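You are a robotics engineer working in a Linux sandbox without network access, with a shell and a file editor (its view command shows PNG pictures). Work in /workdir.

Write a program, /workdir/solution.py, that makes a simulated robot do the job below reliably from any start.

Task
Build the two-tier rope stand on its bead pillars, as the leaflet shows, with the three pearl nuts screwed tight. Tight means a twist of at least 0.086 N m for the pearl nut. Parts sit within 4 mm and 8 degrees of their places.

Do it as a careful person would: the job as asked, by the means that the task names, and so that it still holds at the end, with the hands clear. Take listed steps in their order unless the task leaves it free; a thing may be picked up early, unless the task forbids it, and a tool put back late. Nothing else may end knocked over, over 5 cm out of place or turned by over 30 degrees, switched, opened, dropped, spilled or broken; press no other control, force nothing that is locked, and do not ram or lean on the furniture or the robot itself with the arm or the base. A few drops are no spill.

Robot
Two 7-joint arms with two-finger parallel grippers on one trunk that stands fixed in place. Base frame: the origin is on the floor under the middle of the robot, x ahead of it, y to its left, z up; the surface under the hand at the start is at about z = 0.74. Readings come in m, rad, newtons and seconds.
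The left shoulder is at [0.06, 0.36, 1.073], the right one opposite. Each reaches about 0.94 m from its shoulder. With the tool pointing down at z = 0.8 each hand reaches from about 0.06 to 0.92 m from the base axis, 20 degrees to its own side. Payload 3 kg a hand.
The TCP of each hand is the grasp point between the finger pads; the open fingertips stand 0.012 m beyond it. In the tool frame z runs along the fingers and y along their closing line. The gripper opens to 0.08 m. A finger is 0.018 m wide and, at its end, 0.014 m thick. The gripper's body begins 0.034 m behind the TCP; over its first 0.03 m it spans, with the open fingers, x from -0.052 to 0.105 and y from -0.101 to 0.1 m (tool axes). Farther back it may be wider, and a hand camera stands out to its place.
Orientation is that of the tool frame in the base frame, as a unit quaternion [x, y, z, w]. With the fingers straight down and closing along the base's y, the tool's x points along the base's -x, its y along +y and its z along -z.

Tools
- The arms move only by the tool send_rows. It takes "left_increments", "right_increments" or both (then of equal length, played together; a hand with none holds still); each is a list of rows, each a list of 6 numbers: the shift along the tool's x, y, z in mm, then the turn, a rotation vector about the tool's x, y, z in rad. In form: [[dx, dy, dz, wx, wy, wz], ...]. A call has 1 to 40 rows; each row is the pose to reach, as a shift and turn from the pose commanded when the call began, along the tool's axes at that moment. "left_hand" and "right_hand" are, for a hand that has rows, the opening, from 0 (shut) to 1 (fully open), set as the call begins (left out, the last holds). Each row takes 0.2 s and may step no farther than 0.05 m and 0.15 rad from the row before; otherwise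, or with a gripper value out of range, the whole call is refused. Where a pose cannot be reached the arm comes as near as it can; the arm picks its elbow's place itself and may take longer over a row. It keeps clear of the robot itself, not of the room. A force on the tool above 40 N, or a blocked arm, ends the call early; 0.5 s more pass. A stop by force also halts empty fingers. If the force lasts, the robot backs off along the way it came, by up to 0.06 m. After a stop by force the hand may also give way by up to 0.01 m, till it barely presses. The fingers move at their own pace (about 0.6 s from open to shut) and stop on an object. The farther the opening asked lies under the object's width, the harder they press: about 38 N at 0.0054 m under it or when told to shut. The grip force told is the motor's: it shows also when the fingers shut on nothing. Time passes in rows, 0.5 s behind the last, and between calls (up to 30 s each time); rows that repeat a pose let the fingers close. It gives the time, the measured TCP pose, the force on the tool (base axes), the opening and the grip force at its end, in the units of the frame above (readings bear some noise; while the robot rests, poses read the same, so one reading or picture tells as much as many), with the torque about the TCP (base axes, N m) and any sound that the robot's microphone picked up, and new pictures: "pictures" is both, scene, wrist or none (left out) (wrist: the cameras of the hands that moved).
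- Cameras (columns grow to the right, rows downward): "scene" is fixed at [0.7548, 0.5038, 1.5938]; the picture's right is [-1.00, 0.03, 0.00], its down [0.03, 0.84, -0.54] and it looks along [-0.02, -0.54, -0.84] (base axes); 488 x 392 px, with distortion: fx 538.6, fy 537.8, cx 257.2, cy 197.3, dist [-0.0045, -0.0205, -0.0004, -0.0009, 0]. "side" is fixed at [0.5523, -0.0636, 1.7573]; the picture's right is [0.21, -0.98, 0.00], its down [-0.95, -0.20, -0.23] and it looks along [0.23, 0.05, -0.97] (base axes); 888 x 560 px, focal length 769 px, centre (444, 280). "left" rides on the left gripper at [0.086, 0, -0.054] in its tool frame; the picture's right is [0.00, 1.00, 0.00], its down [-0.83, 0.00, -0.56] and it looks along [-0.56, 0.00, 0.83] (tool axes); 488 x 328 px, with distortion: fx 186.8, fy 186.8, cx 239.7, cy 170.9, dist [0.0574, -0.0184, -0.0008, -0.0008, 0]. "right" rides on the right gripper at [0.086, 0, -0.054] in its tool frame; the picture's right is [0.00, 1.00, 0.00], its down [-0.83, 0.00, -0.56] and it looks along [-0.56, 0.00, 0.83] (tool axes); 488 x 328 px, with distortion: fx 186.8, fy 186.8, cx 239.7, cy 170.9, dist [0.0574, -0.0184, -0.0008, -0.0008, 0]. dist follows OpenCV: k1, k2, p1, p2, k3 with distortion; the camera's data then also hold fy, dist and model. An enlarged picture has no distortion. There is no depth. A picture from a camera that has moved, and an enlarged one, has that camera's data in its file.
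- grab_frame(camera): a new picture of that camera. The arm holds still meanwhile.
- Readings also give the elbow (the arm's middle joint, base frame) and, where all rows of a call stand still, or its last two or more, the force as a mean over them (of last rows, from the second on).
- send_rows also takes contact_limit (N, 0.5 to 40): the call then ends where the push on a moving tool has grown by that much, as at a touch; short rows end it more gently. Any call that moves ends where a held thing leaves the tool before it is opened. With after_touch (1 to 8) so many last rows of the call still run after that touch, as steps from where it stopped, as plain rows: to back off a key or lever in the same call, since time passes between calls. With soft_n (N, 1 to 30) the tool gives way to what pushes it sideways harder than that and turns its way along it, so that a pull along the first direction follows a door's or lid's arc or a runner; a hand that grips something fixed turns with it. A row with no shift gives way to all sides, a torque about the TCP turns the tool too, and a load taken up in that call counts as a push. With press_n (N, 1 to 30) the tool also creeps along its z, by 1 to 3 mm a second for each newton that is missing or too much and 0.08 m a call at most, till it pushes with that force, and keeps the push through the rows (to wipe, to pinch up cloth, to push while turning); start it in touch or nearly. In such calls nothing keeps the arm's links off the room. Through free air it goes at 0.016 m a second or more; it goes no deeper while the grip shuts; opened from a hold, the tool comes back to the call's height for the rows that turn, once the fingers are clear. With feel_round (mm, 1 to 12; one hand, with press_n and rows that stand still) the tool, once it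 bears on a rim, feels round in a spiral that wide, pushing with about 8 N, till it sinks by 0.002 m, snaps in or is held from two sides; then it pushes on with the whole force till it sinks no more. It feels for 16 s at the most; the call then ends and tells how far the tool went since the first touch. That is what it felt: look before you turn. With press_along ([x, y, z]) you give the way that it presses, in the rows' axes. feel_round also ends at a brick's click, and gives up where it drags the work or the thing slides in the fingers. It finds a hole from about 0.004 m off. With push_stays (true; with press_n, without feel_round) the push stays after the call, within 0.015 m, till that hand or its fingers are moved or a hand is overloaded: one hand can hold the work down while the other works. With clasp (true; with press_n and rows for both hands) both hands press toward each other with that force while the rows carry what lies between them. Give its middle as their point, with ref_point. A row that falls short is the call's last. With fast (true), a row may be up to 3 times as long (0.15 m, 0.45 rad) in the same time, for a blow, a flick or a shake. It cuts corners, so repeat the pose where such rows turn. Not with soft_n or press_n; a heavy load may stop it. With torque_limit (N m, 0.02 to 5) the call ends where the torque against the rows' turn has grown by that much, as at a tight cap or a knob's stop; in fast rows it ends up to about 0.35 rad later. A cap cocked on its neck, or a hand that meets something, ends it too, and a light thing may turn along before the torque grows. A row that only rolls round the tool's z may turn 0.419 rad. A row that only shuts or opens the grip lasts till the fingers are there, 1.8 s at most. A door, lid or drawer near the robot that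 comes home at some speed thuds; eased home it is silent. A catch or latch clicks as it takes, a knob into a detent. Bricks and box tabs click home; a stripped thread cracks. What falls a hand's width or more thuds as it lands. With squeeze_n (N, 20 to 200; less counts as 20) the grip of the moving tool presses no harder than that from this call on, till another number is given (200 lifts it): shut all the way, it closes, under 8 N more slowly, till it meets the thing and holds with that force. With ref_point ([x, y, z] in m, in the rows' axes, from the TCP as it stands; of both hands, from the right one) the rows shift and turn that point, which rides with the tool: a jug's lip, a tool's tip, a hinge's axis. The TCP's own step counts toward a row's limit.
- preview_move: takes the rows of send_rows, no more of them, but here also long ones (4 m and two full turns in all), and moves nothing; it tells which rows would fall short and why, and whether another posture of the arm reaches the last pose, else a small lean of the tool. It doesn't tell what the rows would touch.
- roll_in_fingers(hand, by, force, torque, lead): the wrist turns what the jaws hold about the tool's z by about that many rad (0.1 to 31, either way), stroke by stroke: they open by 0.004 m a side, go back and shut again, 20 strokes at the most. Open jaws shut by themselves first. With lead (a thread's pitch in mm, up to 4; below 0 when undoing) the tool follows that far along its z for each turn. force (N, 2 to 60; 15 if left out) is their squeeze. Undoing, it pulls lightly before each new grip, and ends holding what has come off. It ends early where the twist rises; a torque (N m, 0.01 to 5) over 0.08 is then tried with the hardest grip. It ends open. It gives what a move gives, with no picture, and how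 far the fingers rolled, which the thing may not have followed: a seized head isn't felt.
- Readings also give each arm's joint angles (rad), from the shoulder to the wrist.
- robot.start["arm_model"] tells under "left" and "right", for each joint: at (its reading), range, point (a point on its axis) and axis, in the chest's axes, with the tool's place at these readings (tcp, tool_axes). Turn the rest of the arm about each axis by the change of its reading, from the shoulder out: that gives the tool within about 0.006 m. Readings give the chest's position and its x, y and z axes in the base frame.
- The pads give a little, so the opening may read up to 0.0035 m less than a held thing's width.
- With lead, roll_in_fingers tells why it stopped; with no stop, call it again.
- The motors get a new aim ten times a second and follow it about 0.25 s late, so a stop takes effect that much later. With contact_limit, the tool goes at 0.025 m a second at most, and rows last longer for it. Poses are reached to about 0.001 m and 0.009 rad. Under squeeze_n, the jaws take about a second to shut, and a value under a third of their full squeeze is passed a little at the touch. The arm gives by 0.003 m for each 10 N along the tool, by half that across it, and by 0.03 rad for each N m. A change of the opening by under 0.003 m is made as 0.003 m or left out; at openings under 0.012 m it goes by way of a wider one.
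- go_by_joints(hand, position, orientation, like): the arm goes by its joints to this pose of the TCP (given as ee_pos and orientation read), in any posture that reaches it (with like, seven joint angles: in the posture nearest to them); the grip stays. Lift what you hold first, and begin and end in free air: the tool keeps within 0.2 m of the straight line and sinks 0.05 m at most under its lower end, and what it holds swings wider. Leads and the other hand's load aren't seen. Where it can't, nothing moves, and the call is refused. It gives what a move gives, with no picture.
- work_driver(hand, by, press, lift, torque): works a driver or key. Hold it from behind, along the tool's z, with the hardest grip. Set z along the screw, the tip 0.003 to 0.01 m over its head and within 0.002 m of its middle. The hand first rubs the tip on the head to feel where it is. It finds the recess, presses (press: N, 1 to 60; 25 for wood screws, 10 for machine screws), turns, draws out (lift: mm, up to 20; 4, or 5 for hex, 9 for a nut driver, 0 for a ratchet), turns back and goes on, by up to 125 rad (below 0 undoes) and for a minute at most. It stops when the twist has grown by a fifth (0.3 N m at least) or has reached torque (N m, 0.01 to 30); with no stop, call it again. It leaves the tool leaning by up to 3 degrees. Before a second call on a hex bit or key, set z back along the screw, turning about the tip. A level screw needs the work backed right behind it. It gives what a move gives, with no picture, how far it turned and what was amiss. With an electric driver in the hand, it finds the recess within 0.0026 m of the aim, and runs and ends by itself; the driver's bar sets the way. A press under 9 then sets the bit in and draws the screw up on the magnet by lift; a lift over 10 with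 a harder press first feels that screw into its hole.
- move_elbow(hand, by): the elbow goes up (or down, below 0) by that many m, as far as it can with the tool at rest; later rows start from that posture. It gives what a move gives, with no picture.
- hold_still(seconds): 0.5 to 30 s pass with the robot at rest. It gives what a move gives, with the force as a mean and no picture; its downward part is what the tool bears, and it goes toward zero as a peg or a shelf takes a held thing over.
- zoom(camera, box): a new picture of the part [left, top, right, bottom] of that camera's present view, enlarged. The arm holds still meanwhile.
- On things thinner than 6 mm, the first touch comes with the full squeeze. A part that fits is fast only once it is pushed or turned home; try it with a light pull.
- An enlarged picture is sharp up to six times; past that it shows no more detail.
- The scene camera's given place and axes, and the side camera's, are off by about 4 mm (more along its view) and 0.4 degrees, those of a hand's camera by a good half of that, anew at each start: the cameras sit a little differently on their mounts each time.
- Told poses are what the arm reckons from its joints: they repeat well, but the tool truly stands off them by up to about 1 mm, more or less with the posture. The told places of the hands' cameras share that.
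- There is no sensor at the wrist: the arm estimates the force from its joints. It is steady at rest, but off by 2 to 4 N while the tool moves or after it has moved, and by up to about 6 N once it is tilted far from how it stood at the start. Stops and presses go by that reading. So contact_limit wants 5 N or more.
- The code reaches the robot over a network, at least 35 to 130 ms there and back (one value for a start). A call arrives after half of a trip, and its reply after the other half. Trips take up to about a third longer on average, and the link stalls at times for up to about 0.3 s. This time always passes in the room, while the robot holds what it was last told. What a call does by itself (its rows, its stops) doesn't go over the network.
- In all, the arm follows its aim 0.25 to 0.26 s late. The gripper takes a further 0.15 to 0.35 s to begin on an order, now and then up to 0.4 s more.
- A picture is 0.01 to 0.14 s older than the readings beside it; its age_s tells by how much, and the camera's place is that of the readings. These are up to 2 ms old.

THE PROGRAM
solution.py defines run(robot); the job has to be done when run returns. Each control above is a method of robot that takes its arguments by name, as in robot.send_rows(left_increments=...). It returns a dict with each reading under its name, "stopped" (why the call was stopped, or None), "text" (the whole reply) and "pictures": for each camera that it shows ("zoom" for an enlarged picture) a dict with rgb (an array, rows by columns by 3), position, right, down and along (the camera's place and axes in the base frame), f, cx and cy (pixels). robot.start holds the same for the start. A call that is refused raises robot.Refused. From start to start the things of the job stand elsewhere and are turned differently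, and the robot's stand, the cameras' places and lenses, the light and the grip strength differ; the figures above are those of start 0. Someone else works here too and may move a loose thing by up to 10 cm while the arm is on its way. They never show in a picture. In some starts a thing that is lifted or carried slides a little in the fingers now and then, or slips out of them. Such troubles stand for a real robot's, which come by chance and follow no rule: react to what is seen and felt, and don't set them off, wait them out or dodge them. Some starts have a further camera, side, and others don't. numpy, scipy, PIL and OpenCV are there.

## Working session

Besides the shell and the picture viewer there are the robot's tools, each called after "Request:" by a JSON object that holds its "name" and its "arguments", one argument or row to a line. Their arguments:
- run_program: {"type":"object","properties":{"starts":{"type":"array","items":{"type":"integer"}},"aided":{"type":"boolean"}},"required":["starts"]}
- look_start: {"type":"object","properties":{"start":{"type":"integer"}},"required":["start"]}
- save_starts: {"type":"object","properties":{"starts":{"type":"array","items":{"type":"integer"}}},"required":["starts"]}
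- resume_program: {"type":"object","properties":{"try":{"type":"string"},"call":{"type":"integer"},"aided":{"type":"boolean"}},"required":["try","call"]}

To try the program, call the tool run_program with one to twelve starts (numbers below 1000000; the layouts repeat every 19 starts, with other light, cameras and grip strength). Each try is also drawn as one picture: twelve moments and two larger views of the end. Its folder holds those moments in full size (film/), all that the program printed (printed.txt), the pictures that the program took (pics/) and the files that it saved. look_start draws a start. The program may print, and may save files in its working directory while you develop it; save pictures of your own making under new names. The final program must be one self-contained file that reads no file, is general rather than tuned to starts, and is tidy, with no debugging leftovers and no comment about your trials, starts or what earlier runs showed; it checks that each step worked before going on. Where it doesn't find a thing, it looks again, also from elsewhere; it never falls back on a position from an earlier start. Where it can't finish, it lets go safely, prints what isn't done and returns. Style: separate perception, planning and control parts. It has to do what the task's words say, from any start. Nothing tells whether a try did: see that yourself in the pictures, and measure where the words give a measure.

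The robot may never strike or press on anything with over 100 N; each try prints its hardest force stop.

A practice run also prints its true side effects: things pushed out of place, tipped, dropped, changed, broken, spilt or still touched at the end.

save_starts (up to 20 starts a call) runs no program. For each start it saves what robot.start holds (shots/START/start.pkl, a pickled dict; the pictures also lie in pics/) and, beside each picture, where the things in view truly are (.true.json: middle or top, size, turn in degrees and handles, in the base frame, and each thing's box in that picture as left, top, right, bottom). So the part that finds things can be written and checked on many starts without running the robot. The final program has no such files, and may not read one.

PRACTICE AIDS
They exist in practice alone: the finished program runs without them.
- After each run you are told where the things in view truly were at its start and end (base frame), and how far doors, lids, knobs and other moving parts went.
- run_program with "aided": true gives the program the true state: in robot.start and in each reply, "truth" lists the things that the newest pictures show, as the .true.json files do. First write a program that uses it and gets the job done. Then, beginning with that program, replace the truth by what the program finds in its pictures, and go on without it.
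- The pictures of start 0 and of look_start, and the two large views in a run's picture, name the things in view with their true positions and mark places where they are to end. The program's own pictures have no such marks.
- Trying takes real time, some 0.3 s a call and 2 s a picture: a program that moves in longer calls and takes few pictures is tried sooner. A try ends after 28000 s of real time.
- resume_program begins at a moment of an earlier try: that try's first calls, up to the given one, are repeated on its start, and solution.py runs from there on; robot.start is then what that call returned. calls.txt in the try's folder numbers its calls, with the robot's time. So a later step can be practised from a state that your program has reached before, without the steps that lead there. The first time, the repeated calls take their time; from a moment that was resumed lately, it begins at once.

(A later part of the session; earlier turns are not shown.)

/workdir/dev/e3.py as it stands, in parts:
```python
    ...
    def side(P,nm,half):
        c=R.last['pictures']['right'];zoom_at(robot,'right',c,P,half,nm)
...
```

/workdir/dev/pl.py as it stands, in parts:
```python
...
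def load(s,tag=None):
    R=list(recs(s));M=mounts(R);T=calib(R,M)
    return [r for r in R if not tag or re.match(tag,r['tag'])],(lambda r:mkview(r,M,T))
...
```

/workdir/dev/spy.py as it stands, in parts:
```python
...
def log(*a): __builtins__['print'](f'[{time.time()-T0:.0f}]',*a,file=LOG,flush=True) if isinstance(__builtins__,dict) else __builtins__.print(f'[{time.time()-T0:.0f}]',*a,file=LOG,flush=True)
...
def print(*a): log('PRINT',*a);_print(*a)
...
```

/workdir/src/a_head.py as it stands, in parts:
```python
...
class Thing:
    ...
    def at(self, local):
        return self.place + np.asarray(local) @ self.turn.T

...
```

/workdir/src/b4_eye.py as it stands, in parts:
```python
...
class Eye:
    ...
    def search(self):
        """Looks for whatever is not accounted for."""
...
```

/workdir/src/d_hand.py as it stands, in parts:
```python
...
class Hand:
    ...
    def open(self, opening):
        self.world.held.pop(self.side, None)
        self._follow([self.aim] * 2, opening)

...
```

```bash
cd /workdir; f=runs/026_start139/log.txt; n=$(grep -n "cannot be taken" $f | head -1 | cut -d: -f1); grep -nE "DROP|PRINT|recognise|> " $f | awk -F: -v n=$n '$1<=n+3' | cut -c1-200 | tail -75
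```

```text
46:[79] > 46 put_on 2
47:[80] > 46 pick_up left blue [0.7085 0.2409 0.7613] tilt 0 [  0.7085   0.2409   0.7663 -10.      -0.       0.    ]
59:[109] DROP 0 blue [0, 0, 0] [([-3.0, 65.0, 26.0], 103)]
61:[111] PRINT Setback: the blue bead slipped out of the fingers.
62:[111] > 62 get_clear
65:[113] > 64 survey
69:[119]     ~ 70 recognise [0.6894 0.0344 0.7742] blue [0.6892 0.0308 0.7737] tilt 77 ERR [ 0.2 -0.2 -1.3] tilt 77/103
70:[119] > 70 put_on 2
71:[136] > 70 pick_up right blue [0.6892 0.0308 0.7737] tilt 77 [  0.6893   0.0281   0.7818  92.     -10.       0.    ]
76:[155] PRINT Setback: there is no room to take the blue bead this way.
77:[155] > 75 get_clear
80:[158] > 77 survey
81:[158] > 77 put_on 2
82:[175] > 77 pick_up right blue [0.6893 0.0306 0.7752] tilt 76 [  0.6892   0.0319   0.7826  93.     -10.       0.    ]
89:[199] > 85 set_down right
94:[219] > 89 get_clear
97:[225] > 91 survey
101:[230]     ~ 97 recognise [ 0.7303 -0.1665  0.7623] blue [ 0.7301 -0.1673  0.7642] tilt 72 ERR [-0.9 -0.3  0.2] tilt 72/109
102:[230] > 97 put_on 2
103:[231] > 97 pick_up left blue [0.7784 0.2416 0.7611] tilt 0 [  0.7784   0.2416   0.7661 -10.      -0.       0.    ]
124:[282] > 120 put_on 1
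125:[283] > 120 pick_up left blue [0.7102 0.1011 0.7615] tilt 0 [  0.7102   0.1011   0.7665 -60.      -0.       0.    ]
142:[316] > 140 put_on 0
143:[316] > 140 pick_up left blue [0.7796 0.1718 0.7603] tilt 0 [  0.7796   0.1718   0.7653 -10.      -0.       0.    ]
160:[354] > 160 put_on 2
161:[355] > 160 pick_up left pearl [0.7094 0.1709 0.7611] tilt 0 [  0.7094   0.1709   0.7661 -20.      -0.       0.    ]
164:[363]     ~ 165 recognise [0.659  0.212  0.7623] pearl [0.6591 0.2121 0.7616] tilt 0 ERR [-0.9  0.1 -0.4] tilt 0/0
165:[363] PRINT Setback: the pearl bead is not where it was.
166:[363] > 165 get_clear
169:[366] > 167 survey
170:[366] > 167 put_on 2
171:[366] > 167 pick_up left pearl [0.6591 0.2121 0.7616] tilt 0 [  0.6591   0.2121   0.7666 -10.      -0.       0.    ]
174:[371]     ~ 172 recognise [0.6445 0.1659 0.7623] None None
181:[395] DROP 3 pearl [1, 1, 1] [([49.0, 45.0, 26.0], 109)]
183:[398] PRINT Setback: the pearl bead slipped out of the fingers.
184:[398] > 182 get_clear
187:[400] > 184 survey
191:[406]     ~ 190 recognise [ 0.6561 -0.0984  0.7733] None None
192:[408]     ~ 191 recognise [0.7393 0.0116 0.7733] pearl [0.7396 0.0116 0.774 ] tilt 70 ERR [-0.4  0.6 -0. ] tilt 70/109
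193:[408] > 191 put_on 2
194:[422] > 191 pick_up left pearl [0.7396 0.0116 0.774 ] tilt 70 [   0.7396    0.0116    0.7815 -137.       -0.        0.    ]
197:[441]     ~ 196 recognise [ 0.5642 -0.1593  0.7623] None None
202:[453] > 200 set_down left
207:[467] > 204 get_clear
210:[473] > 206 survey
214:[478]     ~ 212 recognise [0.7526 0.2249 0.7623] pearl [0.7534 0.2253 0.7629] tilt 70 ERR [-0.6  0.3 -1.1] tilt 70/109
215:[478] > 212 put_on 2
216:[478] > 212 pick_up left pearl [0.7805 0.1018 0.7603] tilt 0 [  0.7805   0.1018   0.7653 -20.      -0.       0.    ]
233:[518] > 232 put_on 0
234:[518] > 232 pick_up left pearl [0.8485 0.2426 0.7604] tilt 0 [  0.8475   0.2428   0.7655 -10.      12.      -0.    ]
243:[549] DROP 4 pearl [1, 1, 2] [([115.0, 173.0, 14.0], 0)]
245:[551] PRINT Setback: the pearl bead slipped out of the fingers.
246:[551] > 246 get_clear
249:[554] > 248 survey
251:[557]     ~ 252 recognise [0.8084 0.1399 0.7623] pearl [0.806  0.1392 0.7613] tilt 0 ERR [-0.   0.2 -0.7] tilt 0/0
252:[557] > 252 put_on 0
253:[557] > 252 pick_up left pearl [0.806  0.1392 0.7613] tilt 0 [  0.806    0.1392   0.7663 -10.      -0.       0.    ]
270:[592] > 272 put_on 1
271:[593] > 272 pick_up left pearl [0.7534 0.2253 0.7629] tilt 70 [  0.7526   0.226    0.768  -41.      12.       0.    ]
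274:[599]     ~ 277 recognise [ 0.7781 -0.0985  0.7623] None None
279:[611] > 281 set_down left
284:[627] > 285 get_clear
287:[631] > 287 survey
289:[633]     ~ 291 recognise [0.7436 0.2425 0.7623] pearl [0.7438 0.243  0.7608] tilt 0 ERR [-0.2 -0.  -1.2] tilt 0/180
290:[633] > 291 put_on 1
291:[634] > 291 pick_up left pearl [0.7438 0.243  0.7608] tilt 0 [ 0.7438  0.243   0.7658 -0.     -0.      0.    ]
294:[640]     ~ 296 recognise [0.7478 0.195  0.7623] None None
309:[667] > 312 put_on 2
310:[667] > 312 pick_up left blue [0.8489 0.1727 0.7608] tilt 0 [  0.8479   0.1729   0.7659 -10.      12.      -0.    ]
327:[708] > 332 put_on 1
328:[708] > 332 pick_up left blue [0.85   0.1028 0.7607] tilt 0 [   0.8483    0.1025    0.7658 -170.      -18.        0.    ]
332:[718]     ~ 338 recognise [0.8531 0.0408 0.7623] None None
347:[747] > 354 put_on 0
348:[747] PRINT Setback: the blue bead cannot be taken hold of.
349:[747] > 354 get_clear
```

```bash
cd /workdir; f=runs/026_start134/log.txt; n=$(grep -n "no clear way" $f | head -1 | cut -d: -f1); sed -n "$((n-14)),$((n+8))p" $f | cut -c1-260; echo; f=runs/026_start136/log.txt; n=$(grep -n "DROP 10" $f | head -1 | cut -d: -f1); sed -n "$n,\$p" $f | grep -E "DROP|PRINT|recognise|> |fit_part nut" | cut -c1-200 | head -70
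```

```text
[694]    419 448.1 l [0.7377, 0.1693, 0.9504] w 0.0801 0.0 f [-2.9, -0.5, -1.4] tz 0.04 q [-0.1, 0.6, 0.4, 1.5, -0.3, 1.0, -2.3] {'left_hand': 1.0} 
[695]    420 449.2 l [0.74, 0.1691, 0.9504] w 0.0801 0.0 f [-2.0, -1.6, -0.1] tz -0.09 q [-0.1, 0.7, 0.5, 1.5, -0.3, 1.1, -2.6] {'left_hand': 1.0} 
[696]     ~ 423 fit_part nut [ 0.7372 -0.0261  0.8725] tilt 0 share 0.14 ERR [61.2 10.9 12.5] tilt 0/87
[697]     ~ 424 fit_part nut [ 0.6755 -0.0662  0.8716] tilt 0 share 0.04 ERR [ -0.5 -29.2  11.6] tilt 0/87
[699]     ~ 425 recognise [ 0.6839 -0.0241  0.8583] nut [ 0.676  -0.0335  0.8551] tilt 65 ERR [-2.7 -0.1 -2. ] tilt 65/87
[699] > 425 put_on 0
[728] > 425 pick_up left nut [ 0.676  -0.0335  0.8551] tilt 65 [   0.676    -0.0335    0.8626 -127.       -0.        0.    ]
[740]    426 475.1 l [0.6772, -0.0326, 0.9126] w 0.0315 0.0 f [-0.7, -0.2, -1.0] tz -0.02 q [0.3, 0.8, 0.4, 1.4, -0.3, 1.0, -1.5] {'left_hand': 0.4} 
[742]     ~ 429 fit_part nut [ 0.6772 -0.032   0.8559] tilt 57 share 0.68 ERR [-1.7  1.9 -1.8] tilt 57/87
[744]    430 478.0 l [0.6747, -0.0373, 0.8987] w 0.0315 0.1 f [-1.5, 1.5, 1.0] tz -0.09 q [0.4, 0.8, 0.3, 1.4, -0.4, 1.1, -1.5] {} 
[750]    431 480.0 l [0.6762, -0.0334, 0.8632] w 0.0315 0.1 f [-2.3, 0.4, -0.8] tz 0.05 q [0.4, 0.8, 0.3, 1.4, -0.4, 1.0, -1.5] {'contact_limit': 6.0} 
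[754]    432 481.3 l [0.6766, -0.0329, 0.8633] w 0.0243 22.0 f [-2.8, 0.7, -0.9] tz -0.03 q [0.4, 0.8, 0.3, 1.4, -0.4, 1.0, -1.5] {'squeeze_n': 25.0, 'left_hand': 0.0} 
[755]    433 482.3 l [0.6766, -0.0332, 0.8885] w 0.0243 21.5 f [-1.5, 1.7, -1.6] tz -0.14 q [0.4, 0.8, 0.3, 1.4, -0.4, 1.1, -1.5] {} 
[755] > 433 set_down left
[756] PRINT Setback: no clear way for the left hand.
[756] > 433 get_clear
[759]    434 484.4 l [0.676, -0.0331, 0.9355] w 0.0243 22.4 f [-1.8, -1.2, -2.0] tz 0.04 q [0.4, 0.7, 0.3, 1.3, -0.4, 1.1, -1.5] {} 
[759] > 434 survey
[759] > 434 set_down left
[765]    435 488.2 l [0.7558, 0.2453, 0.8077] w 0.0243 22.1 f [-2.7, -0.5, 0.2] tz -0.1 q [0.4, 0.8, -0.2, 1.8, -1.7, 0.7, -0.7] {} 
[776]    436 490.4 l [0.7561, 0.2456, 0.7793] w 0.0243 22.5 f [-3.1, -1.7, 2.3] tz 0.12 q [0.4, 0.9, -0.2, 1.7, -1.7, 0.7, -0.6] {'contact_limit': 6.0} stopped in row 3 (left hand): the force on the tool changed by as much as was asked; the commanded pose now 
[787]    437 491.6 l [0.7561, 0.2455, 0.7793] w 0.0405 0.1 f [-3.2, -1.6, 2.1] tz 0.12 q [0.4, 0.9, -0.2, 1.7, -1.7, 0.7, -0.6] {'left_hand': 0.5} 
[787]    438 492.5 l [0.7349, 0.2304, 0.7938] w 0.0405 0.1 f [-1.3, -1.5, 1.8] tz 0.13 q [0.5, 0.8, -0.2, 1.8, -1.7, 0.7, -0.6] {} 

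[511] DROP 10 nut [3, 3, 3] [([-23.0, 7.0, 111.0], 0)]
[513] PRINT Setback: the nut slipped out of the fingers.
[513] > 302 get_clear
[515] > 304 survey
[517]     ~ 307 fit_part nut [0.6742 0.0095 0.873 ] tilt 0 share 0.05 ERR [ 0.2 29.5  8. ] tilt 0/0
[518]     ~ 308 fit_part nut [ 0.6752 -0.0668  0.873 ] tilt 0 share 0.11 ERR [  1.2 -46.8   8. ] tilt 0/0
[520]     ~ 309 recognise [ 0.6794 -0.0221  0.8588] nut [ 0.6749 -0.0209  0.8652] tilt 0 ERR [ 0.9 -0.9  0.2] tilt 0/0
[520] > 309 put_on 1
[521] > 309 pick_up right nut [ 0.6851 -0.2767  0.7703] tilt 0 [ 0.6851 -0.2767  0.7753 10.     -0.      0.    ]
[527]     ~ 313 fit_part nut [ 0.6849 -0.2761  0.772 ] tilt 0 share 0.88 ERR [-0.1 -1.1 -0. ] tilt 0/0
[542]     ~ 321 fit_part nut [0.6738 0.0108 0.8945] tilt 0 share 0.79 ERR [ 0.8 -0.2  0.5] tilt 0/0
[542]     ~ 321 fit_part nut [0.6738 0.0108 0.8946] tilt 0 share 0.8 ERR [ 0.8 -0.2  0.6] tilt 0/0
[586]     ~ 330 fit_part nut [0.6744 0.0118 0.8716] tilt 0 share 0.72 ERR [ 0.4 -0.2 -0.4] tilt 0/0
[586] > 330 put_on 0
[587] > 330 pick_up right nut [ 0.685  -0.2011  0.7703] tilt 0 [ 0.685  -0.2011  0.7753 40.     -0.      0.    ]
[591]     ~ 334 fit_part nut [ 0.6852 -0.2006  0.7717] tilt 0 share 0.82 ERR [ 0.2 -0.6 -0.3] tilt 0/0
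[612]     ~ 342 fit_part nut [ 0.7406 -0.0253  0.8935] tilt 0 share 0.72 ERR [ 0.6 -0.3  0.5] tilt 0/0
[612]     ~ 342 fit_part nut [ 0.7403 -0.0256  0.8937] tilt 1 share 0.7 ERR [ 0.4 -0.5  0.7] tilt 1/0
[648]     ~ 351 fit_part nut [ 0.741  -0.026   0.8701] tilt 0 share 0.68 ERR [ 2.  -0.  -1.9] tilt 0/0
[648] > 351 put_on 2
[649] > 351 pick_up right nut [ 0.6749 -0.0209  0.8652] tilt 0 [ 0.6749 -0.0209  0.8727 75.     -0.      0.    ]
[653]     ~ 355 fit_part nut [ 0.6709 -0.0267  0.8657] tilt 0 share 0.84 ERR [-0.1  0.3  0.7] tilt 0/0
[673] DROP 12 nut [3, 3, 3] [([-17.0, -3.0, 106.0], 87)]
[675] PRINT Setback: the nut slipped out of the fingers.
[675] > 364 get_clear
[677] > 366 survey
[678]     ~ 369 fit_part nut [ 0.6722 -0.0662  0.8696] tilt 0 share 0.25 ERR [ -6.8 -37.2   9.6] tilt 0/87
[680]     ~ 370 recognise [ 0.6765 -0.0439  0.8584] nut [ 0.6765 -0.0409  0.8565] tilt 85 ERR [-1.4 -7.1  1.1] tilt 85/87
[680] > 370 put_on 2
[741] > 370 pick_up left nut [ 0.6765 -0.0409  0.8565] tilt 85 [ 0.6755 -0.0439  0.8632 72.     25.      0.    ]
[771]     ~ 376 fit_part nut [ 0.6781 -0.0393  0.8545] tilt 92 share 0.58 ERR [ 0.1 -5.4 -0.3] tilt 92/87
[772]     ~ 377 recognise [0.6232 0.1218 0.7649] None None
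[781] > 381 set_down left
[819] > 385 get_clear
[822] > 387 survey
[825]     ~ 390 fit_part nut [ 0.6779 -0.0648  0.8701] tilt 0 share 0.03 ERR [-61.1 -38.8  -1.9] tilt 0/0
[826]     ~ 391 recognise [0.7668 0.2484 0.7649] nut [0.7656 0.2475 0.7587] tilt 0 ERR [  1.6  -1.5 -13.3] tilt 0/180
[826] > 391 put_on 2
[826] > 391 pick_up left nut [0.7656 0.2475 0.7587] tilt 0 [  0.7656   0.2475   0.7637 -10.      -0.       0.    ]
[832]     ~ 395 fit_part nut [0.7707 0.2491 0.7648] tilt 0 share 0.32 ERR [ 6.7  0.1 -7.2] tilt 0/180
[834]     ~ 396 recognise [0.7751 0.2486 0.7649] pearl [0.7749 0.2484 0.7653] tilt 90 ERR [101.9 237.4 -32.7] tilt 90/0
[834] PRINT Setback: the nut is not where it was.
[834] > 396 get_clear
[838] > 398 survey
[842]     ~ 401 recognise [0.8927 0.5233 0.7649] None None
[851]     ~ 409 fit_part nut [ 0.6774 -0.0647  0.8727] tilt 0 share 0.08 ERR [-61.6 -38.7   0.7] tilt 0/0
[872]     ~ 421 fit_part nut [ 0.6725 -0.0636  0.8708] tilt 0 share 0.08 ERR [ -0.5 -75.6  -1.2] tilt 0/0
[874]     ~ 422 recognise [0.7616 0.2549 0.7649] nut [0.764  0.25   0.7776] tilt 0 ERR [-0.   1.   5.6] tilt 0/180
[874] > 422 put_on 2
[874] > 422 pick_up left nut [0.764  0.25   0.7776] tilt 0 [ 0.764   0.25    0.7826 30.     -0.      0.    ]
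[883]     ~ 427 fit_part nut [0.7657 0.2506 0.7777] tilt 0 share 0.5 ERR [1.7 1.6 5.7] tilt 0/180
[915]     ~ 435 fit_part nut [ 0.6761 -0.0643  0.8935] tilt 0 share 0.42 ERR [3.  1.7 5.5] tilt 0/179
[915]     ~ 435 fit_part nut [ 0.6751 -0.065   0.8926] tilt 7 share 0.43 ERR [2.6 1.3 4.6] tilt 7/179
[946] PRINT Setback: the nut does not go on.
[946] > 439 get_clear
[953] > 440 survey
[953] > 440 set_down left
[984] > 444 get_clear
[987] > 446 survey
[990]     ~ 449 fit_part nut [ 0.6726 -0.0626  0.8701] tilt 0 share 0.01 ERR [ -0.4 -74.6  -1.9] tilt 0/0
[992]     ~ 450 recognise [0.7618 0.2448 0.7649] nut [0.7626 0.2461 0.7646] tilt 0 ERR [ 3.6 -4.9 -7.4] tilt 0/180
[992] > 450 put_on 2
[992] > 450 pick_up left nut [0.7626 0.2461 0.7646] tilt 0 [   0.7626    0.2461    0.7696 -100.       -0.        0.    ]
[997]     ~ 454 fit_part nut [0.7585 0.2495 0.7759] tilt 0 share 0.48 ERR [-0.5 -1.5  3.9] tilt 0/180
[1000]     ~ 455 recognise [0.7565 0.2425 0.7649] pearl [0.757  0.2418 0.7649] tilt 89 ERR [ 84.  230.8 -33.1] tilt 89/0
[1000] PRINT Setback: the nut is not where it was.
[1000] > 455 get_clear
[1004] > 457 survey
[1007]     ~ 460 recognise [0.6425 0.0007 0.8583] None None
[1014]     ~ 464 recognise [0.7665 0.2572 0.7649] pearl [0.774  0.2616 0.7498] tilt 90 ERR [101.  250.6 -48.2] tilt 90/0
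```

View /workdir/start0/pics/000_scene.png

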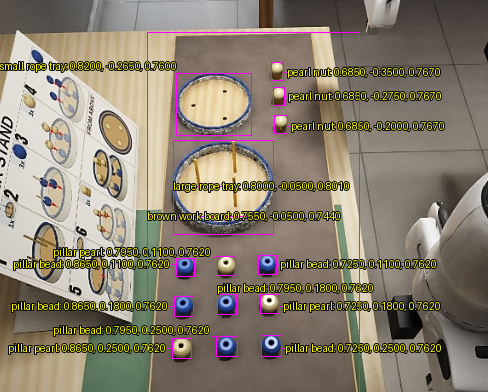

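```bash
cd /workdir; ls shots | head -30; ls shots/0/ shots/0/pics; cat dev/tile.py; grep -h "force stops" -r runs/025_start131/*.txt | head -2; ls runs/025_start131 runs/025_start131/film
```

```text
0
1
10
11
12
13
14
15
16
17
18
2
3
4
5
6
7
8
9
shots/0/:
pics
start.pkl

shots/0/pics:
000_left.json
000_left.png
000_left.true.json
000_right.json
000_right.png
000_right.true.json
000_scene.json
000_scene.png
000_scene.true.json
000_side.json
000_side.png
000_side.true.json
import sys,cv2,numpy as np
def tile(ims,cols,W=None,out='/workdir/view/a.png',labels=None):
    ims=[cv2.imread(i) if isinstance(i,str) else i for i in ims]
    W=W or min(900,1800//cols)
    ims=[cv2.resize(i,(W,int(i.shape[0]*W/i.shape[1])),interpolation=cv2.INTER_CUBIC if W>i.shape[1] else cv2.INTER_AREA) for i in ims]
    H=max(i.shape[0] for i in ims)
    ims=[np.pad(i,((0,H-i.shape[0]),(0,0),(0,0))) for i in ims]
    if labels:
        for i,l in zip(ims,labels): cv2.putText(i,str(l),(4,16),0,0.5,(0,0,255),1)
    while len(ims)%cols: ims.append(np.zeros_like(ims[0]))
    cv2.imwrite(out,np.vstack([np.hstack(ims[k:k+cols]) for k in range(0,len(ims),cols)]))
if __name__=='__main__':
    tile(sys.argv[3:],int(sys.argv[1]),int(sys.argv[2]))
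runs/025_start131:
calls.txt
drop1.png
drop2.png
drop5.png
film
film.png
log.txt
pics
printed.txt
rec.pkl
solution.py

runs/025_start131/film:
00_0s.png
01_44s.png
02_79s.png
03_123s.png
04_185s.png
05_244s.png
06_414s.png
07_550s.png
08_683s.png
09_848s.png
10_995s.png
11_1225s.png
```

```bash
cd /workdir; python3 dev/tile.py 5 380 $(for i in 0 1 2 3 4 5 6 7 8 9 10 11 12 13 14 15 16 17 18; do echo shots/$i/pics/000_left.png; done)
```

```text
(no output)
```

View /workdir/view/a.png

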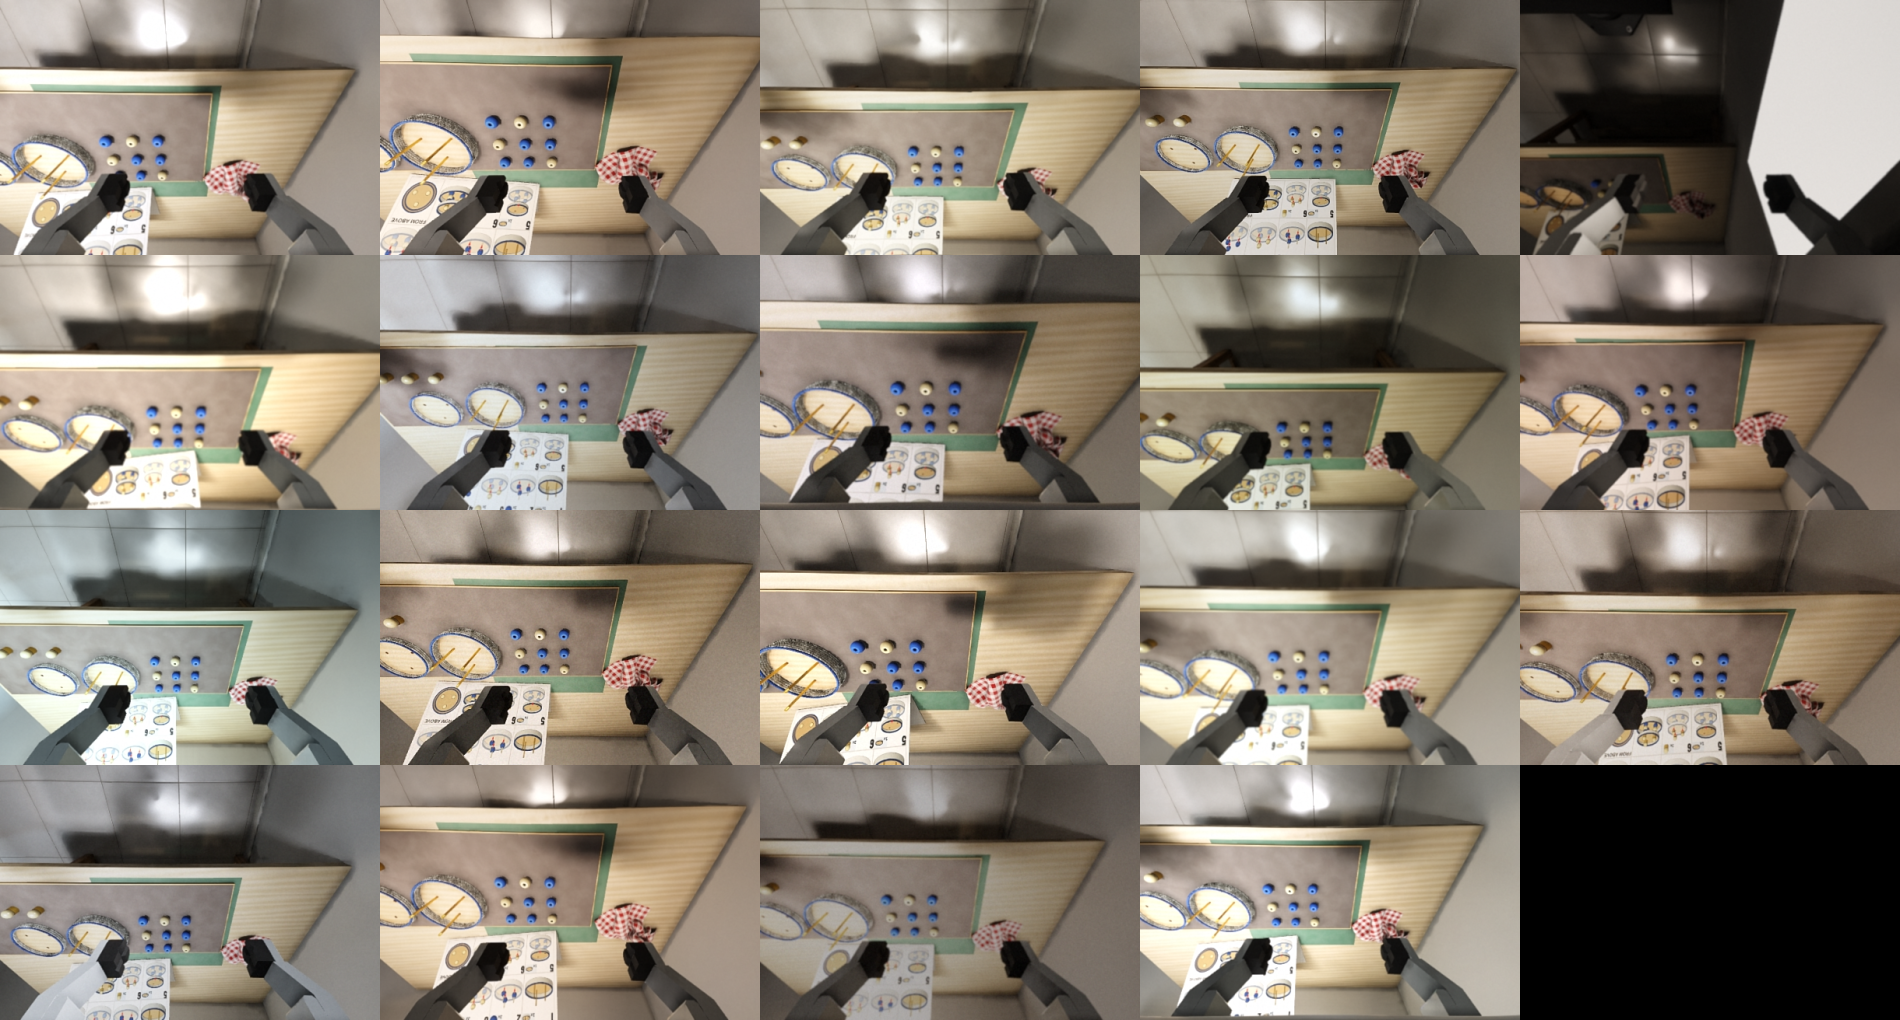

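```bash
cd /workdir; python3 - <<'EOF'
import pickle,numpy as np
for i in range(19):
    s=pickle.load(open(f'shots/{i}/start.pkl','rb'))
    print(i,s['left_ee_pos'],s['right_ee_pos'],s['left_elbow'],np.round(s['left_joint angles'],2))
EOF
cat runs/025_start131/printed.txt | tail -5; grep -n "stopped" runs/025_start131/log.txt | grep -v "as much as was asked" | cut -c1-330 | head -5; python3 dev/tile.py 3 620 shots/4/pics/000_left.png shots/4/pics/000_scene.png runs/025_start131/film/11_1225s.png
```

```text
0 [0.5638, 0.329, 1.0275] [0.5524, -0.2113, 1.036] [0.1182, 0.3551, 1.394] [ 0.01 -0.08  0.05  2.28  0.    0.94  0.06]
1 [0.6275, 0.2937, 1.0254] [0.5268, -0.2443, 1.0392] [0.1771, 0.3469, 1.378] [ 0.11  0.11  0.    2.05 -0.    0.98  0.12]
2 [0.5152, 0.2013, 1.0428] [0.5767, -0.1942, 1.0691] [0.0872, 0.345, 1.3981] [ 0.24 -0.16  0.09  2.33  0.02  0.97  0.32]
3 [0.5564, 0.2108, 1.086] [0.5837, -0.2678, 1.0497] [0.1079, 0.3421, 1.396] [ 0.19 -0.1   0.1   2.14  0.01  1.09  0.28]
4 [0.2777, 0.5778, 1.1092] [0.4995, -0.1943, 1.0175] [-0.0681, 0.246, 1.351] [-0.74 -0.81 -0.04  2.68 -0.03  1.27 -0.76]
5 [0.509, 0.1977, 1.0111] [0.4749, -0.2048, 0.9931] [0.0962, 0.3431, 1.397] [ 0.26 -0.13  0.09  2.39  0.02  0.89  0.33]
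6 [0.5295, 0.1848, 1.0988] [0.611, -0.2861, 1.0176] [0.0881, 0.3448, 1.3981] [ 0.27 -0.16  0.09  2.18  0.01  1.12  0.35]
7 [0.6097, 0.2287, 0.9971] [0.4835, -0.2189, 1.0383] [0.181, 0.3341, 1.375] [ 0.16  0.13  0.08  2.1  -0.01  0.91  0.24]
8 [0.4608, 0.2466, 1.0107] [0.4716, -0.2181, 1.0323] [0.037, 0.353, 1.3993] [ 0.14 -0.32  0.13  2.58  0.05  0.88  0.23]
9 [0.5607, 0.2915, 1.0455] [0.5591, -0.2027, 1.0889] [0.111, 0.3507, 1.396] [ 0.08 -0.1   0.05  2.25  0.01  0.99  0.13]
10 [0.4735, 0.2153, 1.0851] [0.5049, -0.2018, 1.0434] [0.0279, 0.3538, 1.398] [ 0.18 -0.35  0.15  2.4   0.06  1.09  0.29]
11 [0.5899, 0.2592, 1.0772] [0.5693, -0.2298, 1.0187] [0.1319, 0.3458, 1.391] [ 0.15 -0.03  0.04  2.09  0.    1.08  0.19]
12 [0.5818, 0.326, 1.0018] [0.6053, -0.2535, 1.095] [0.146, 0.3541, 1.3879] [ 0.09  0.01 -0.02  2.25  0.    0.88  0.06]
13 [0.5496, 0.2558, 1.028] [0.6178, -0.1889, 1.0811] [0.1121, 0.3461, 1.395] [ 0.12 -0.09  0.09  2.29  0.01  0.94  0.2 ]
14 [0.5384, 0.2039, 1.0144] [0.5398, -0.2343, 1.0194] [0.1189, 0.3391, 1.394] [ 0.22 -0.06  0.1   2.3   0.01  0.91  0.31]
15 [0.4778, 0.2516, 1.0619] [0.5131, -0.1502, 1.0653] [0.0299, 0.3518, 1.3982] [ 0.11 -0.34  0.14  2.46  0.05  1.02  0.21]
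16 [0.6121, 0.2869, 1.0809] [0.576, -0.1767, 1.0482] [0.148, 0.349, 1.3871] [ 0.06  0.02  0.07  2.02 -0.    1.1   0.13]
17 [0.5422, 0.2903, 1.0765] [0.5974, -0.1747, 1.0283] [0.083, 0.3531, 1.3989] [ 0.08 -0.18  0.06  2.26  0.01  1.06  0.13]
18 [0.5738, 0.2905, 1.1003] [0.5809, -0.1665, 0.9979] [0.1069, 0.3522, 1.3961] [ 0.08 -0.11  0.05  2.12  0.01  1.13  0.13]
Setback: no blue bead is to be seen.
Setback: the left hand did not get there: it fell short.
Setback: the left hand did not get there: stopped in row 7 (left hand): the arm was blocked (forearm on something outside); the commanded pose is now the measured one.
Setback: the left hand did not get there: stopped in row 2 (left hand): the arm was blocked (forearm on something outside); the commanded pose is now the measured one.
Not done: 2 bead(s) not threaded, 1 small tray not put on, 3 nut(s) not screwed tight.
755:[1609]    981 1221.9 l [0.609, 0.243, 0.9673] w 0.0798 0.1 f [0.3, 0.5, 0.9] tz 0.08 q [2.1, -1.3, -1.5, 2.0, -1.3, 1.6, 1.0] {} the left forearm leant on something, up to 52 N|stops so far: 1|stopped in row 7 (left hand): the arm was blocked (forearm on something outside); the commanded pose is now the measured one
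756:[1609] PRINT Setback: the left hand did not get there: stopped in row 7 (left hand): the arm was blocked (forearm on something outside); the commanded pose is now the measured one.
759:[1611]    982 1223.9 l [0.5971, 0.2313, 0.9683] w 0.0798 0.1 f [-0.9, 1.5, 0.3] tz 0.04 q [2.1, -1.3, -1.5, 2.1, -1.3, 1.5, 1.0] {} the left forearm leant on something, up to 190 N|hardest press of base, trunk or arm so far: 180 N|stops so far: 2|stopped in row 2 (left hand): the arm was blocked (forearm on something outside
760:[1611] PRINT Setback: the left hand did not get there: stopped in row 2 (left hand): the arm was blocked (forearm on something outside); the commanded pose is now the measured one.
```

View /workdir/view/a.png

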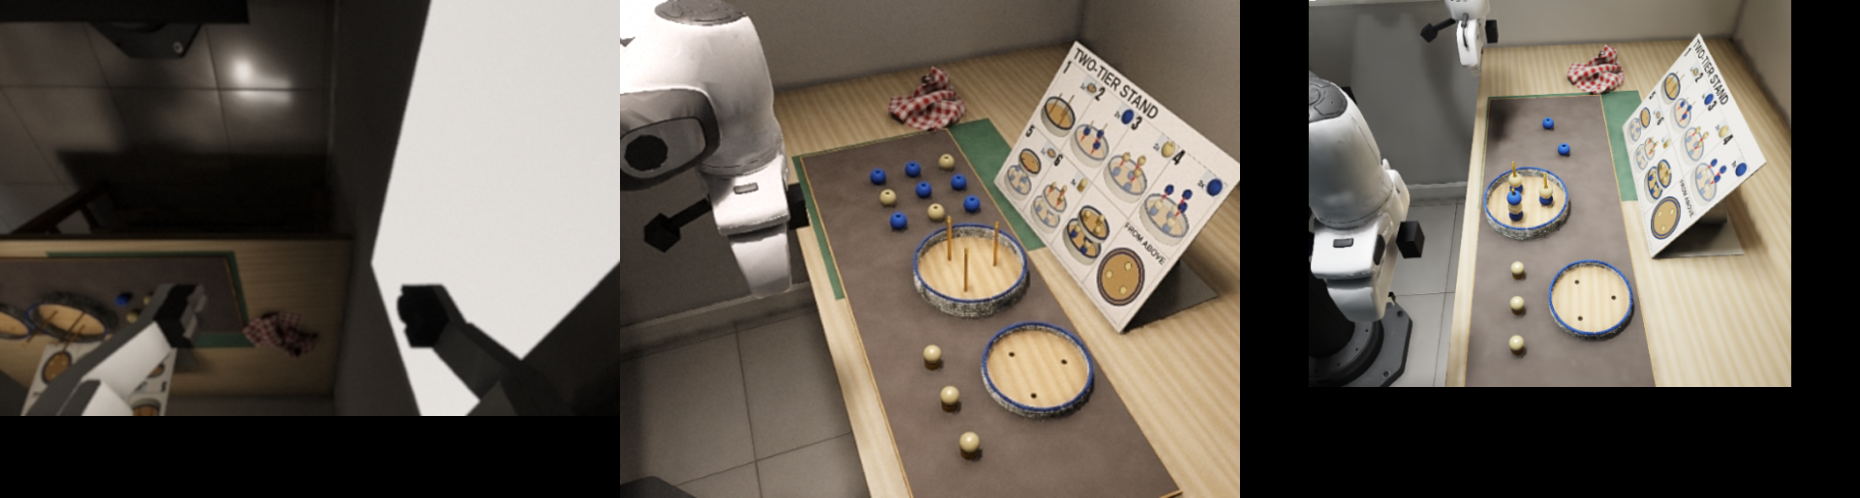

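```bash
cd /workdir; cat > dev/drift.py <<'EOF'
import sys,re,pickle,numpy as np
from scipy.spatial.transform import Rotation as R
s=pickle.load(open('/workdir/shots/0/start.pkl','rb'))
def fk(side,q):
    m=s['arm_model'][side];P=np.array(m['point'],float);A=np.array(m['axis'],float);at=np.array(m['at'])
    for j in range(7):
        r=R.from_rotvec(A[j]*(q[j]-at[j]));P[j+1:]=P[j]+r.apply(P[j+1:]-P[j]) if j<6 else P[j+1:];A[j+1:]=r.apply(A[j+1:]) if j<6 else A[j+1:]
    return P+s['chest position']
for d in sys.argv[1:]:
    out=[]
    for side in('left','right'):
        Q=[eval(m.group(1)) for l in open(d+'/log.txt') if (m:=re.search(r' '+side[0]+r' \[.* q (\[[^\]]*\])',l))]
        Q=np.array(Q[2:]);E=np.array([fk(side,q) for q in Q])
        out.append(f"{side[0]} q1 {Q[:,0].min():.1f}..{Q[:,0].max():.1f} q3 {Q[:,2].min():.1f}..{Q[:,2].max():.1f} elbow|y|max {np.abs(E[:,3,1]).max():.2f} wrist|y|max {np.abs(E[:,5,1]).max():.2f}")
    print(d[-12:],' | '.join(out))
EOF
python3 dev/drift.py runs/024_* runs/025_* runs/026_*; grep "UNWIND?" runs/026_start133/log.txt | cut -c1-80 | sed -n 1,24p
```

```text
024_start108 l q1 0.1..0.6 q3 -0.3..0.3 elbow|y|max 0.37 wrist|y|max 0.36 | r q1 -0.1..0.9 q3 -0.5..0.8 elbow|y|max 0.38 wrist|y|max 0.37
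024_start110 l q1 0.1..0.6 q3 -0.2..0.4 elbow|y|max 0.36 wrist|y|max 0.32 | r q1 -0.1..0.9 q3 -0.5..0.8 elbow|y|max 0.38 wrist|y|max 0.37
024_start113 l q1 0.1..0.6 q3 -0.1..0.3 elbow|y|max 0.36 wrist|y|max 0.32 | r q1 0.0..0.9 q3 -0.5..0.8 elbow|y|max 0.37 wrist|y|max 0.36
024_start114 l q1 0.0..0.6 q3 0.0..0.3 elbow|y|max 0.35 wrist|y|max 0.32 | r q1 0.0..0.9 q3 -0.5..0.8 elbow|y|max 0.36 wrist|y|max 0.36
024_start115 l q1 0.1..0.6 q3 -0.2..0.4 elbow|y|max 0.36 wrist|y|max 0.32 | r q1 -0.1..0.9 q3 -0.5..0.8 elbow|y|max 0.38 wrist|y|max 0.37
024_start116 l q1 -0.1..0.6 q3 -0.3..0.6 elbow|y|max 0.37 wrist|y|max 0.36 | r q1 -0.1..0.9 q3 -0.5..0.8 elbow|y|max 0.38 wrist|y|max 0.39
024_start117 l q1 0.1..0.6 q3 -0.2..0.4 elbow|y|max 0.36 wrist|y|max 0.32 | r q1 -0.3..0.7 q3 -0.3..0.8 elbow|y|max 0.45 wrist|y|max 0.51
024_start118 l q1 0.1..0.6 q3 -0.3..0.3 elbow|y|max 0.37 wrist|y|max 0.36 | r q1 -0.1..0.9 q3 -0.5..0.8 elbow|y|max 0.38 wrist|y|max 0.37
024_start119 l q1 -0.1..0.5 q3 0.0..0.5 elbow|y|max 0.36 wrist|y|max 0.36 | r q1 -0.1..0.9 q3 -0.6..0.8 elbow|y|max 0.38 wrist|y|max 0.38
024_start120 l q1 -0.0..0.5 q3 0.0..0.4 elbow|y|max 0.35 wrist|y|max 0.32 | r q1 -0.1..0.9 q3 -0.5..0.8 elbow|y|max 0.38 wrist|y|max 0.39
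024_start121 l q1 0.0..0.6 q3 -0.2..0.4 elbow|y|max 0.36 wrist|y|max 0.32 | r q1 -0.1..0.8 q3 -0.4..0.8 elbow|y|max 0.38 wrist|y|max 0.39
024_start122 l q1 0.1..0.6 q3 -0.3..0.3 elbow|y|max 0.37 wrist|y|max 0.36 | r q1 0.0..0.9 q3 -0.5..0.8 elbow|y|max 0.36 wrist|y|max 0.36
025_start123 l q1 -0.4..0.6 q3 -0.2..0.7 elbow|y|max 0.43 wrist|y|max 0.42 | r q1 -0.1..0.5 q3 -0.1..0.5 elbow|y|max 0.38 wrist|y|max 0.37
025_start124 l q1 -0.0..0.7 q3 -0.3..0.4 elbow|y|max 0.37 wrist|y|max 0.36 | r q1 -0.1..0.7 q3 -0.5..0.4 elbow|y|max 0.38 wrist|y|max 0.41
025_start125 l q1 0.1..0.6 q3 -0.3..0.3 elbow|y|max 0.37 wrist|y|max 0.36 | r q1 -0.1..0.5 q3 0.1..0.4 elbow|y|max 0.38 wrist|y|max 0.37
025_start126 l q1 -0.0..0.7 q3 -0.1..0.4 elbow|y|max 0.35 wrist|y|max 0.32 | r q1 -0.1..0.5 q3 -0.1..0.4 elbow|y|max 0.38 wrist|y|max 0.37
025_start127 l q1 0.1..1.3 q3 -1.1..0.3 elbow|y|max 0.44 wrist|y|max 0.37 | r q1 -0.7..0.2 q3 0.1..0.9 elbow|y|max 0.42 wrist|y|max 0.39
025_start128 l q1 -0.1..0.6 q3 0.0..0.5 elbow|y|max 0.36 wrist|y|max 0.36 | r q1 -0.0..0.5 q3 0.0..0.4 elbow|y|max 0.36 wrist|y|max 0.36
025_start129 l q1 0.1..0.6 q3 -0.1..0.4 elbow|y|max 0.36 wrist|y|max 0.32 | r q1 -0.2..0.5 q3 0.0..0.6 elbow|y|max 0.38 wrist|y|max 0.37
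025_start130 l q1 -0.0..0.6 q3 -0.1..0.5 elbow|y|max 0.35 wrist|y|max 0.32 | r q1 -0.1..0.2 q3 0.1..0.4 elbow|y|max 0.36 wrist|y|max 0.36
025_start131 l q1 -0.2..2.9 q3 -2.2..0.4 elbow|y|max 0.58 wrist|y|max 0.44 | r q1 -0.9..0.2 q3 0.2..1.0 elbow|y|max 0.43 wrist|y|max 0.40
025_start132 l q1 -0.0..0.7 q3 -0.4..0.3 elbow|y|max 0.38 wrist|y|max 0.44 | r q1 -0.5..0.4 q3 0.2..0.8 elbow|y|max 0.38 wrist|y|max 0.36
026_start133 l q1 -0.3..0.5 q3 -0.3..0.7 elbow|y|max 0.37 wrist|y|max 0.40 | r q1 -0.3..0.5 q3 -0.3..0.7 elbow|y|max 0.37 wrist|y|max 0.37
026_start134 l q1 -0.3..0.5 q3 -0.2..0.5 elbow|y|max 0.41 wrist|y|max 0.34 | r q1 -0.4..0.4 q3 -0.1..0.6 elbow|y|max 0.45 wrist|y|max 0.47
026_start135 l q1 0.1..0.6 q3 -0.2..0.4 elbow|y|max 0.37 wrist|y|max 0.36 | r q1 -0.1..0.7 q3 -0.4..0.4 elbow|y|max 0.36 wrist|y|max 0.36
026_start136 l q1 -0.3..0.8 q3 -0.3..0.5 elbow|y|max 0.43 wrist|y|max 0.42 | r q1 -0.3..0.5 q3 -0.3..0.6 elbow|y|max 0.37 wrist|y|max 0.36
026_start137 l q1 0.0..0.7 q3 -0.4..0.3 elbow|y|max 0.37 wrist|y|max 0.36 | r q1 -0.1..0.8 q3 0.0..0.6 elbow|y|max 0.35 wrist|y|max 0.32
026_start138 l q1 -0.2..0.7 q3 -0.1..0.6 elbow|y|max 0.41 wrist|y|max 0.40 | r q1 -0.0..1.0 q3 -0.5..0.4 elbow|y|max 0.38 wrist|y|max 0.36
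026_start139 l q1 -0.2..0.6 q3 -0.1..0.6 elbow|y|max 0.41 wrist|y|max 0.40 | r q1 -0.3..0.5 q3 -0.2..0.6 elbow|y|max 0.38 wrist|y|max 0.36
026_start140 l q1 -0.1..0.6 q3 -0.2..0.4 elbow|y|max 0.39 wrist|y|max 0.42 | r q1 -0.1..0.6 q3 -0.1..0.4 elbow|y|max 0.36 wrist|y|max 0.36
026_start141 l q1 0.0..0.7 q3 -0.3..0.4 elbow|y|max 0.37 wrist|y|max 0.36 | r q1 -0.2..0.6 q3 -0.2..0.5 elbow|y|max 0.37 wrist|y|max 0.36
026_start142 l q1 -0.4..0.7 q3 -0.3..0.7 elbow|y|max 0.38 wrist|y|max 0.37 | r q1 -0.2..0.6 q3 -0.5..0.6 elbow|y|max 0.38 wrist|y|max 0.41
[27] UNWIND? left [-0.02 -0.13  0.08  2.48  0.02  0.79  0.05] [ 0.12 -0.31  0.15
[78] UNWIND? right [-0.06 -0.13  0.13  2.47  0.03  0.8   0.04] [ 0.2   0.18  0.0
[274] UNWIND? left [ 0.08 -0.13 -0.02  2.48  0.    0.8   0.06] [ 0.12 -0.31  0.1
[292] UNWIND? right [-0.27 -0.14  0.34  2.48  0.07  0.8   0.02] [ 0.2   0.18  0.
[310] UNWIND? left [ 0.25 -0.13 -0.18  2.48 -0.03  0.79  0.08] [ 0.12 -0.31  0.1
[326] UNWIND? right [ 0.13 -0.13 -0.07  2.48 -0.01  0.79  0.07] [ 0.2   0.18  0.
[336] UNWIND? left [-0.05 -0.13  0.11  2.48  0.02  0.79  0.05] [ 0.12 -0.31  0.1
[343] UNWIND? right [ 0.13 -0.13 -0.06  2.48 -0.01  0.79  0.07] [ 0.2   0.18  0.
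[383] UNWIND? left [ 0.05 -0.13  0.01  2.48  0.    0.8   0.06] [ 0.12 -0.31  0.1
[401] UNWIND? right [-0.18 -0.13  0.25  2.48  0.05  0.8   0.03] [ 0.2   0.18  0.
[417] UNWIND? left [ 0.23 -0.13 -0.16  2.48 -0.03  0.79  0.09] [ 0.12 -0.31  0.1
[429] UNWIND? right [ 0.14 -0.13 -0.07  2.48 -0.01  0.79  0.07] [ 0.2   0.18  0.
[439] UNWIND? left [ 0.2  -0.13 -0.13  2.48 -0.03  0.79  0.08] [ 0.12 -0.31  0.1
[451] UNWIND? right [ 0.16 -0.13 -0.1   2.48 -0.02  0.79  0.08] [ 0.2   0.18  0.
[469] UNWIND? left [-0.1  -0.13  0.17  2.48  0.04  0.79  0.04] [ 0.12 -0.31  0.1
[485] UNWIND? right [ 0.38 -0.14 -0.32  2.48 -0.05  0.79  0.1 ] [ 0.2   0.18  0.
[501] UNWIND? left [ 0.14 -0.13 -0.08  2.48 -0.01  0.78  0.08] [ 0.12 -0.31  0.1
[512] UNWIND? right [-0.04 -0.13  0.11  2.48  0.02  0.79  0.05] [ 0.2   0.18  0.
[524] UNWIND? left [ 0.16 -0.13 -0.1   2.48 -0.02  0.79  0.08] [ 0.12 -0.31  0.1
[541] UNWIND? right [-0.31 -0.14  0.38  2.48  0.07  0.79  0.02] [ 0.2   0.18  0.
[555] UNWIND? left [ 0.39 -0.14 -0.32  2.48 -0.06  0.79  0.12] [ 0.12 -0.31  0.1
[566] UNWIND? right [ 0.14 -0.13 -0.07  2.48 -0.01  0.79  0.07] [ 0.2   0.18  0.
[575] UNWIND? left [-0.05 -0.13  0.11  2.48  0.02  0.8   0.05] [ 0.12 -0.31  0.1
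[585] UNWIND? right [ 0.16 -0.13 -0.09  2.48 -0.02  0.79  0.08] [ 0.2   0.18  0.
```

```bash
cd /workdir; grep -hE "(recognise|fit_part).* nut .*tilt [0-9]+/(8[0-9]|9[0-9]|1[0-9][0-9])$" runs/02[0-6]_*/log.txt | grep -vE "tilt 0 share 0\.[0-2]" | grep -E "recognise" | cut -c1-150; echo; grep -hE "slipped out" runs/020_*/printed.txt runs/024_*/printed.txt runs/016_*/printed.txt runs/017_*/printed.txt | sort | uniq -c
```

```text
[488]     ~ 274 recognise [ 0.676  -0.3085  0.7642] nut [ 0.6764 -0.3107  0.761 ] tilt 87 ERR [ 0.3 -1.7 -1.3] tilt 87/87
[1509]     ~ 469 recognise [ 0.612  -0.1912  0.764 ] nut [ 0.6137 -0.1906  0.7607] tilt 89 ERR [ 0.5 -0.4 -1.4] tilt 89/87
[1544]     ~ 487 recognise [ 0.7562 -0.271   0.764 ] nut [ 0.7537 -0.272   0.7608] tilt 88 ERR [-1.3 -0.  -1.4] tilt 88/87
[1615]     ~ 523 recognise [ 0.6951 -0.1547  0.764 ] nut [ 0.6953 -0.1526  0.7619] tilt 87 ERR [ 0.4  0.9 -0.3] tilt 87/87
[1651]     ~ 542 recognise [ 0.7548 -0.3035  0.764 ] nut [ 0.7537 -0.3036  0.7611] tilt 89 ERR [-2.3  0.4 -1. ] tilt 89/87
[663]     ~ 385 recognise [ 0.7129 -0.0829  0.8595] nut [ 0.7063 -0.0763  0.8559] tilt 50 ERR [ 0.7  0.5 -2.3] tilt 50/87
[804]     ~ 428 recognise [ 0.7109 -0.1386  0.7653] nut [ 0.7127 -0.1427  0.762 ] tilt 88 ERR [1.1 0.3 0.8] tilt 88/88
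[813]     ~ 430 recognise [ 0.7057 -0.0764  0.8583] nut [ 0.7079 -0.0764  0.8565] tilt 87 ERR [1.  0.7 1.3] tilt 87/87
[898]     ~ 452 recognise [ 0.7207 -0.0751  0.8596] nut [ 0.7201 -0.0683  0.8556] tilt 85 ERR [-0.   0.5  0.2] tilt 85/87
[1058]     ~ 506 recognise [ 0.7492 -0.239   0.7653] nut [ 0.7554 -0.2377  0.7618] tilt 86 ERR [ 0.4  1.5 -0.6] tilt 86/87
[565]     ~ 362 recognise [ 0.6695 -0.0437  0.8585] nut [ 0.6696 -0.0401  0.855 ] tilt 88 ERR [-2.8 -5.4 -0.1] tilt 88/87
[672]     ~ 404 recognise [ 0.7279 -0.1758  0.765 ] nut [ 0.7303 -0.1784  0.7611] tilt 85 ERR [ 0.1  0.6 -1.4] tilt 85/87
[699]     ~ 425 recognise [ 0.6839 -0.0241  0.8583] nut [ 0.676  -0.0335  0.8551] tilt 65 ERR [-2.7 -0.1 -2. ] tilt 65/87
[794]     ~ 443 recognise [0.7811 0.2582 0.765 ] nut [0.7774 0.2555 0.7606] tilt 87 ERR [-0.6  0.5 -1.7] tilt 87/87
[980]     ~ 509 recognise [ 0.7527 -0.2707  0.765 ] nut [ 0.7558 -0.2711  0.761 ] tilt 86 ERR [ 0.7 -0.2 -1.4] tilt 86/87
[646]     ~ 398 recognise [ 0.709  -0.0712  0.8588] nut [ 0.7116 -0.0736  0.8565] tilt 85 ERR [0.1 1.1 1.1] tilt 85/87
[680]     ~ 370 recognise [ 0.6765 -0.0439  0.8584] nut [ 0.6765 -0.0409  0.8565] tilt 85 ERR [-1.4 -7.1  1.1] tilt 85/87
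[826]     ~ 391 recognise [0.7668 0.2484 0.7649] nut [0.7656 0.2475 0.7587] tilt 0 ERR [  1.6  -1.5 -13.3] tilt 0/180
[874]     ~ 422 recognise [0.7616 0.2549 0.7649] nut [0.764  0.25   0.7776] tilt 0 ERR [-0.   1.   5.6] tilt 0/180
[992]     ~ 450 recognise [0.7618 0.2448 0.7649] nut [0.7626 0.2461 0.7646] tilt 0 ERR [ 3.6 -4.9 -7.4] tilt 0/180
[1017]     ~ 465 recognise [0.757  0.2418 0.7649] nut [0.7597 0.2518 0.7609] tilt 71 ERR [ 4.7  3.3 -7.7] tilt 71/180
[1048]     ~ 484 recognise [0.7515 0.261  0.7554] nut [0.7585 0.2519 0.7773] tilt 0 ERR [-0.5  0.9  5.3] tilt 0/180
[1171]     ~ 516 recognise [0.7409 0.2565 0.7649] nut [0.7386 0.2558 0.7605] tilt 85 ERR [-0.2  0.1 -2. ] tilt 85/87

      2 Setback: the blue bead slipped out of the fingers.
      3 Setback: the nut slipped out of the fingers.
      2 Setback: the pearl bead slipped out of the fingers.
```

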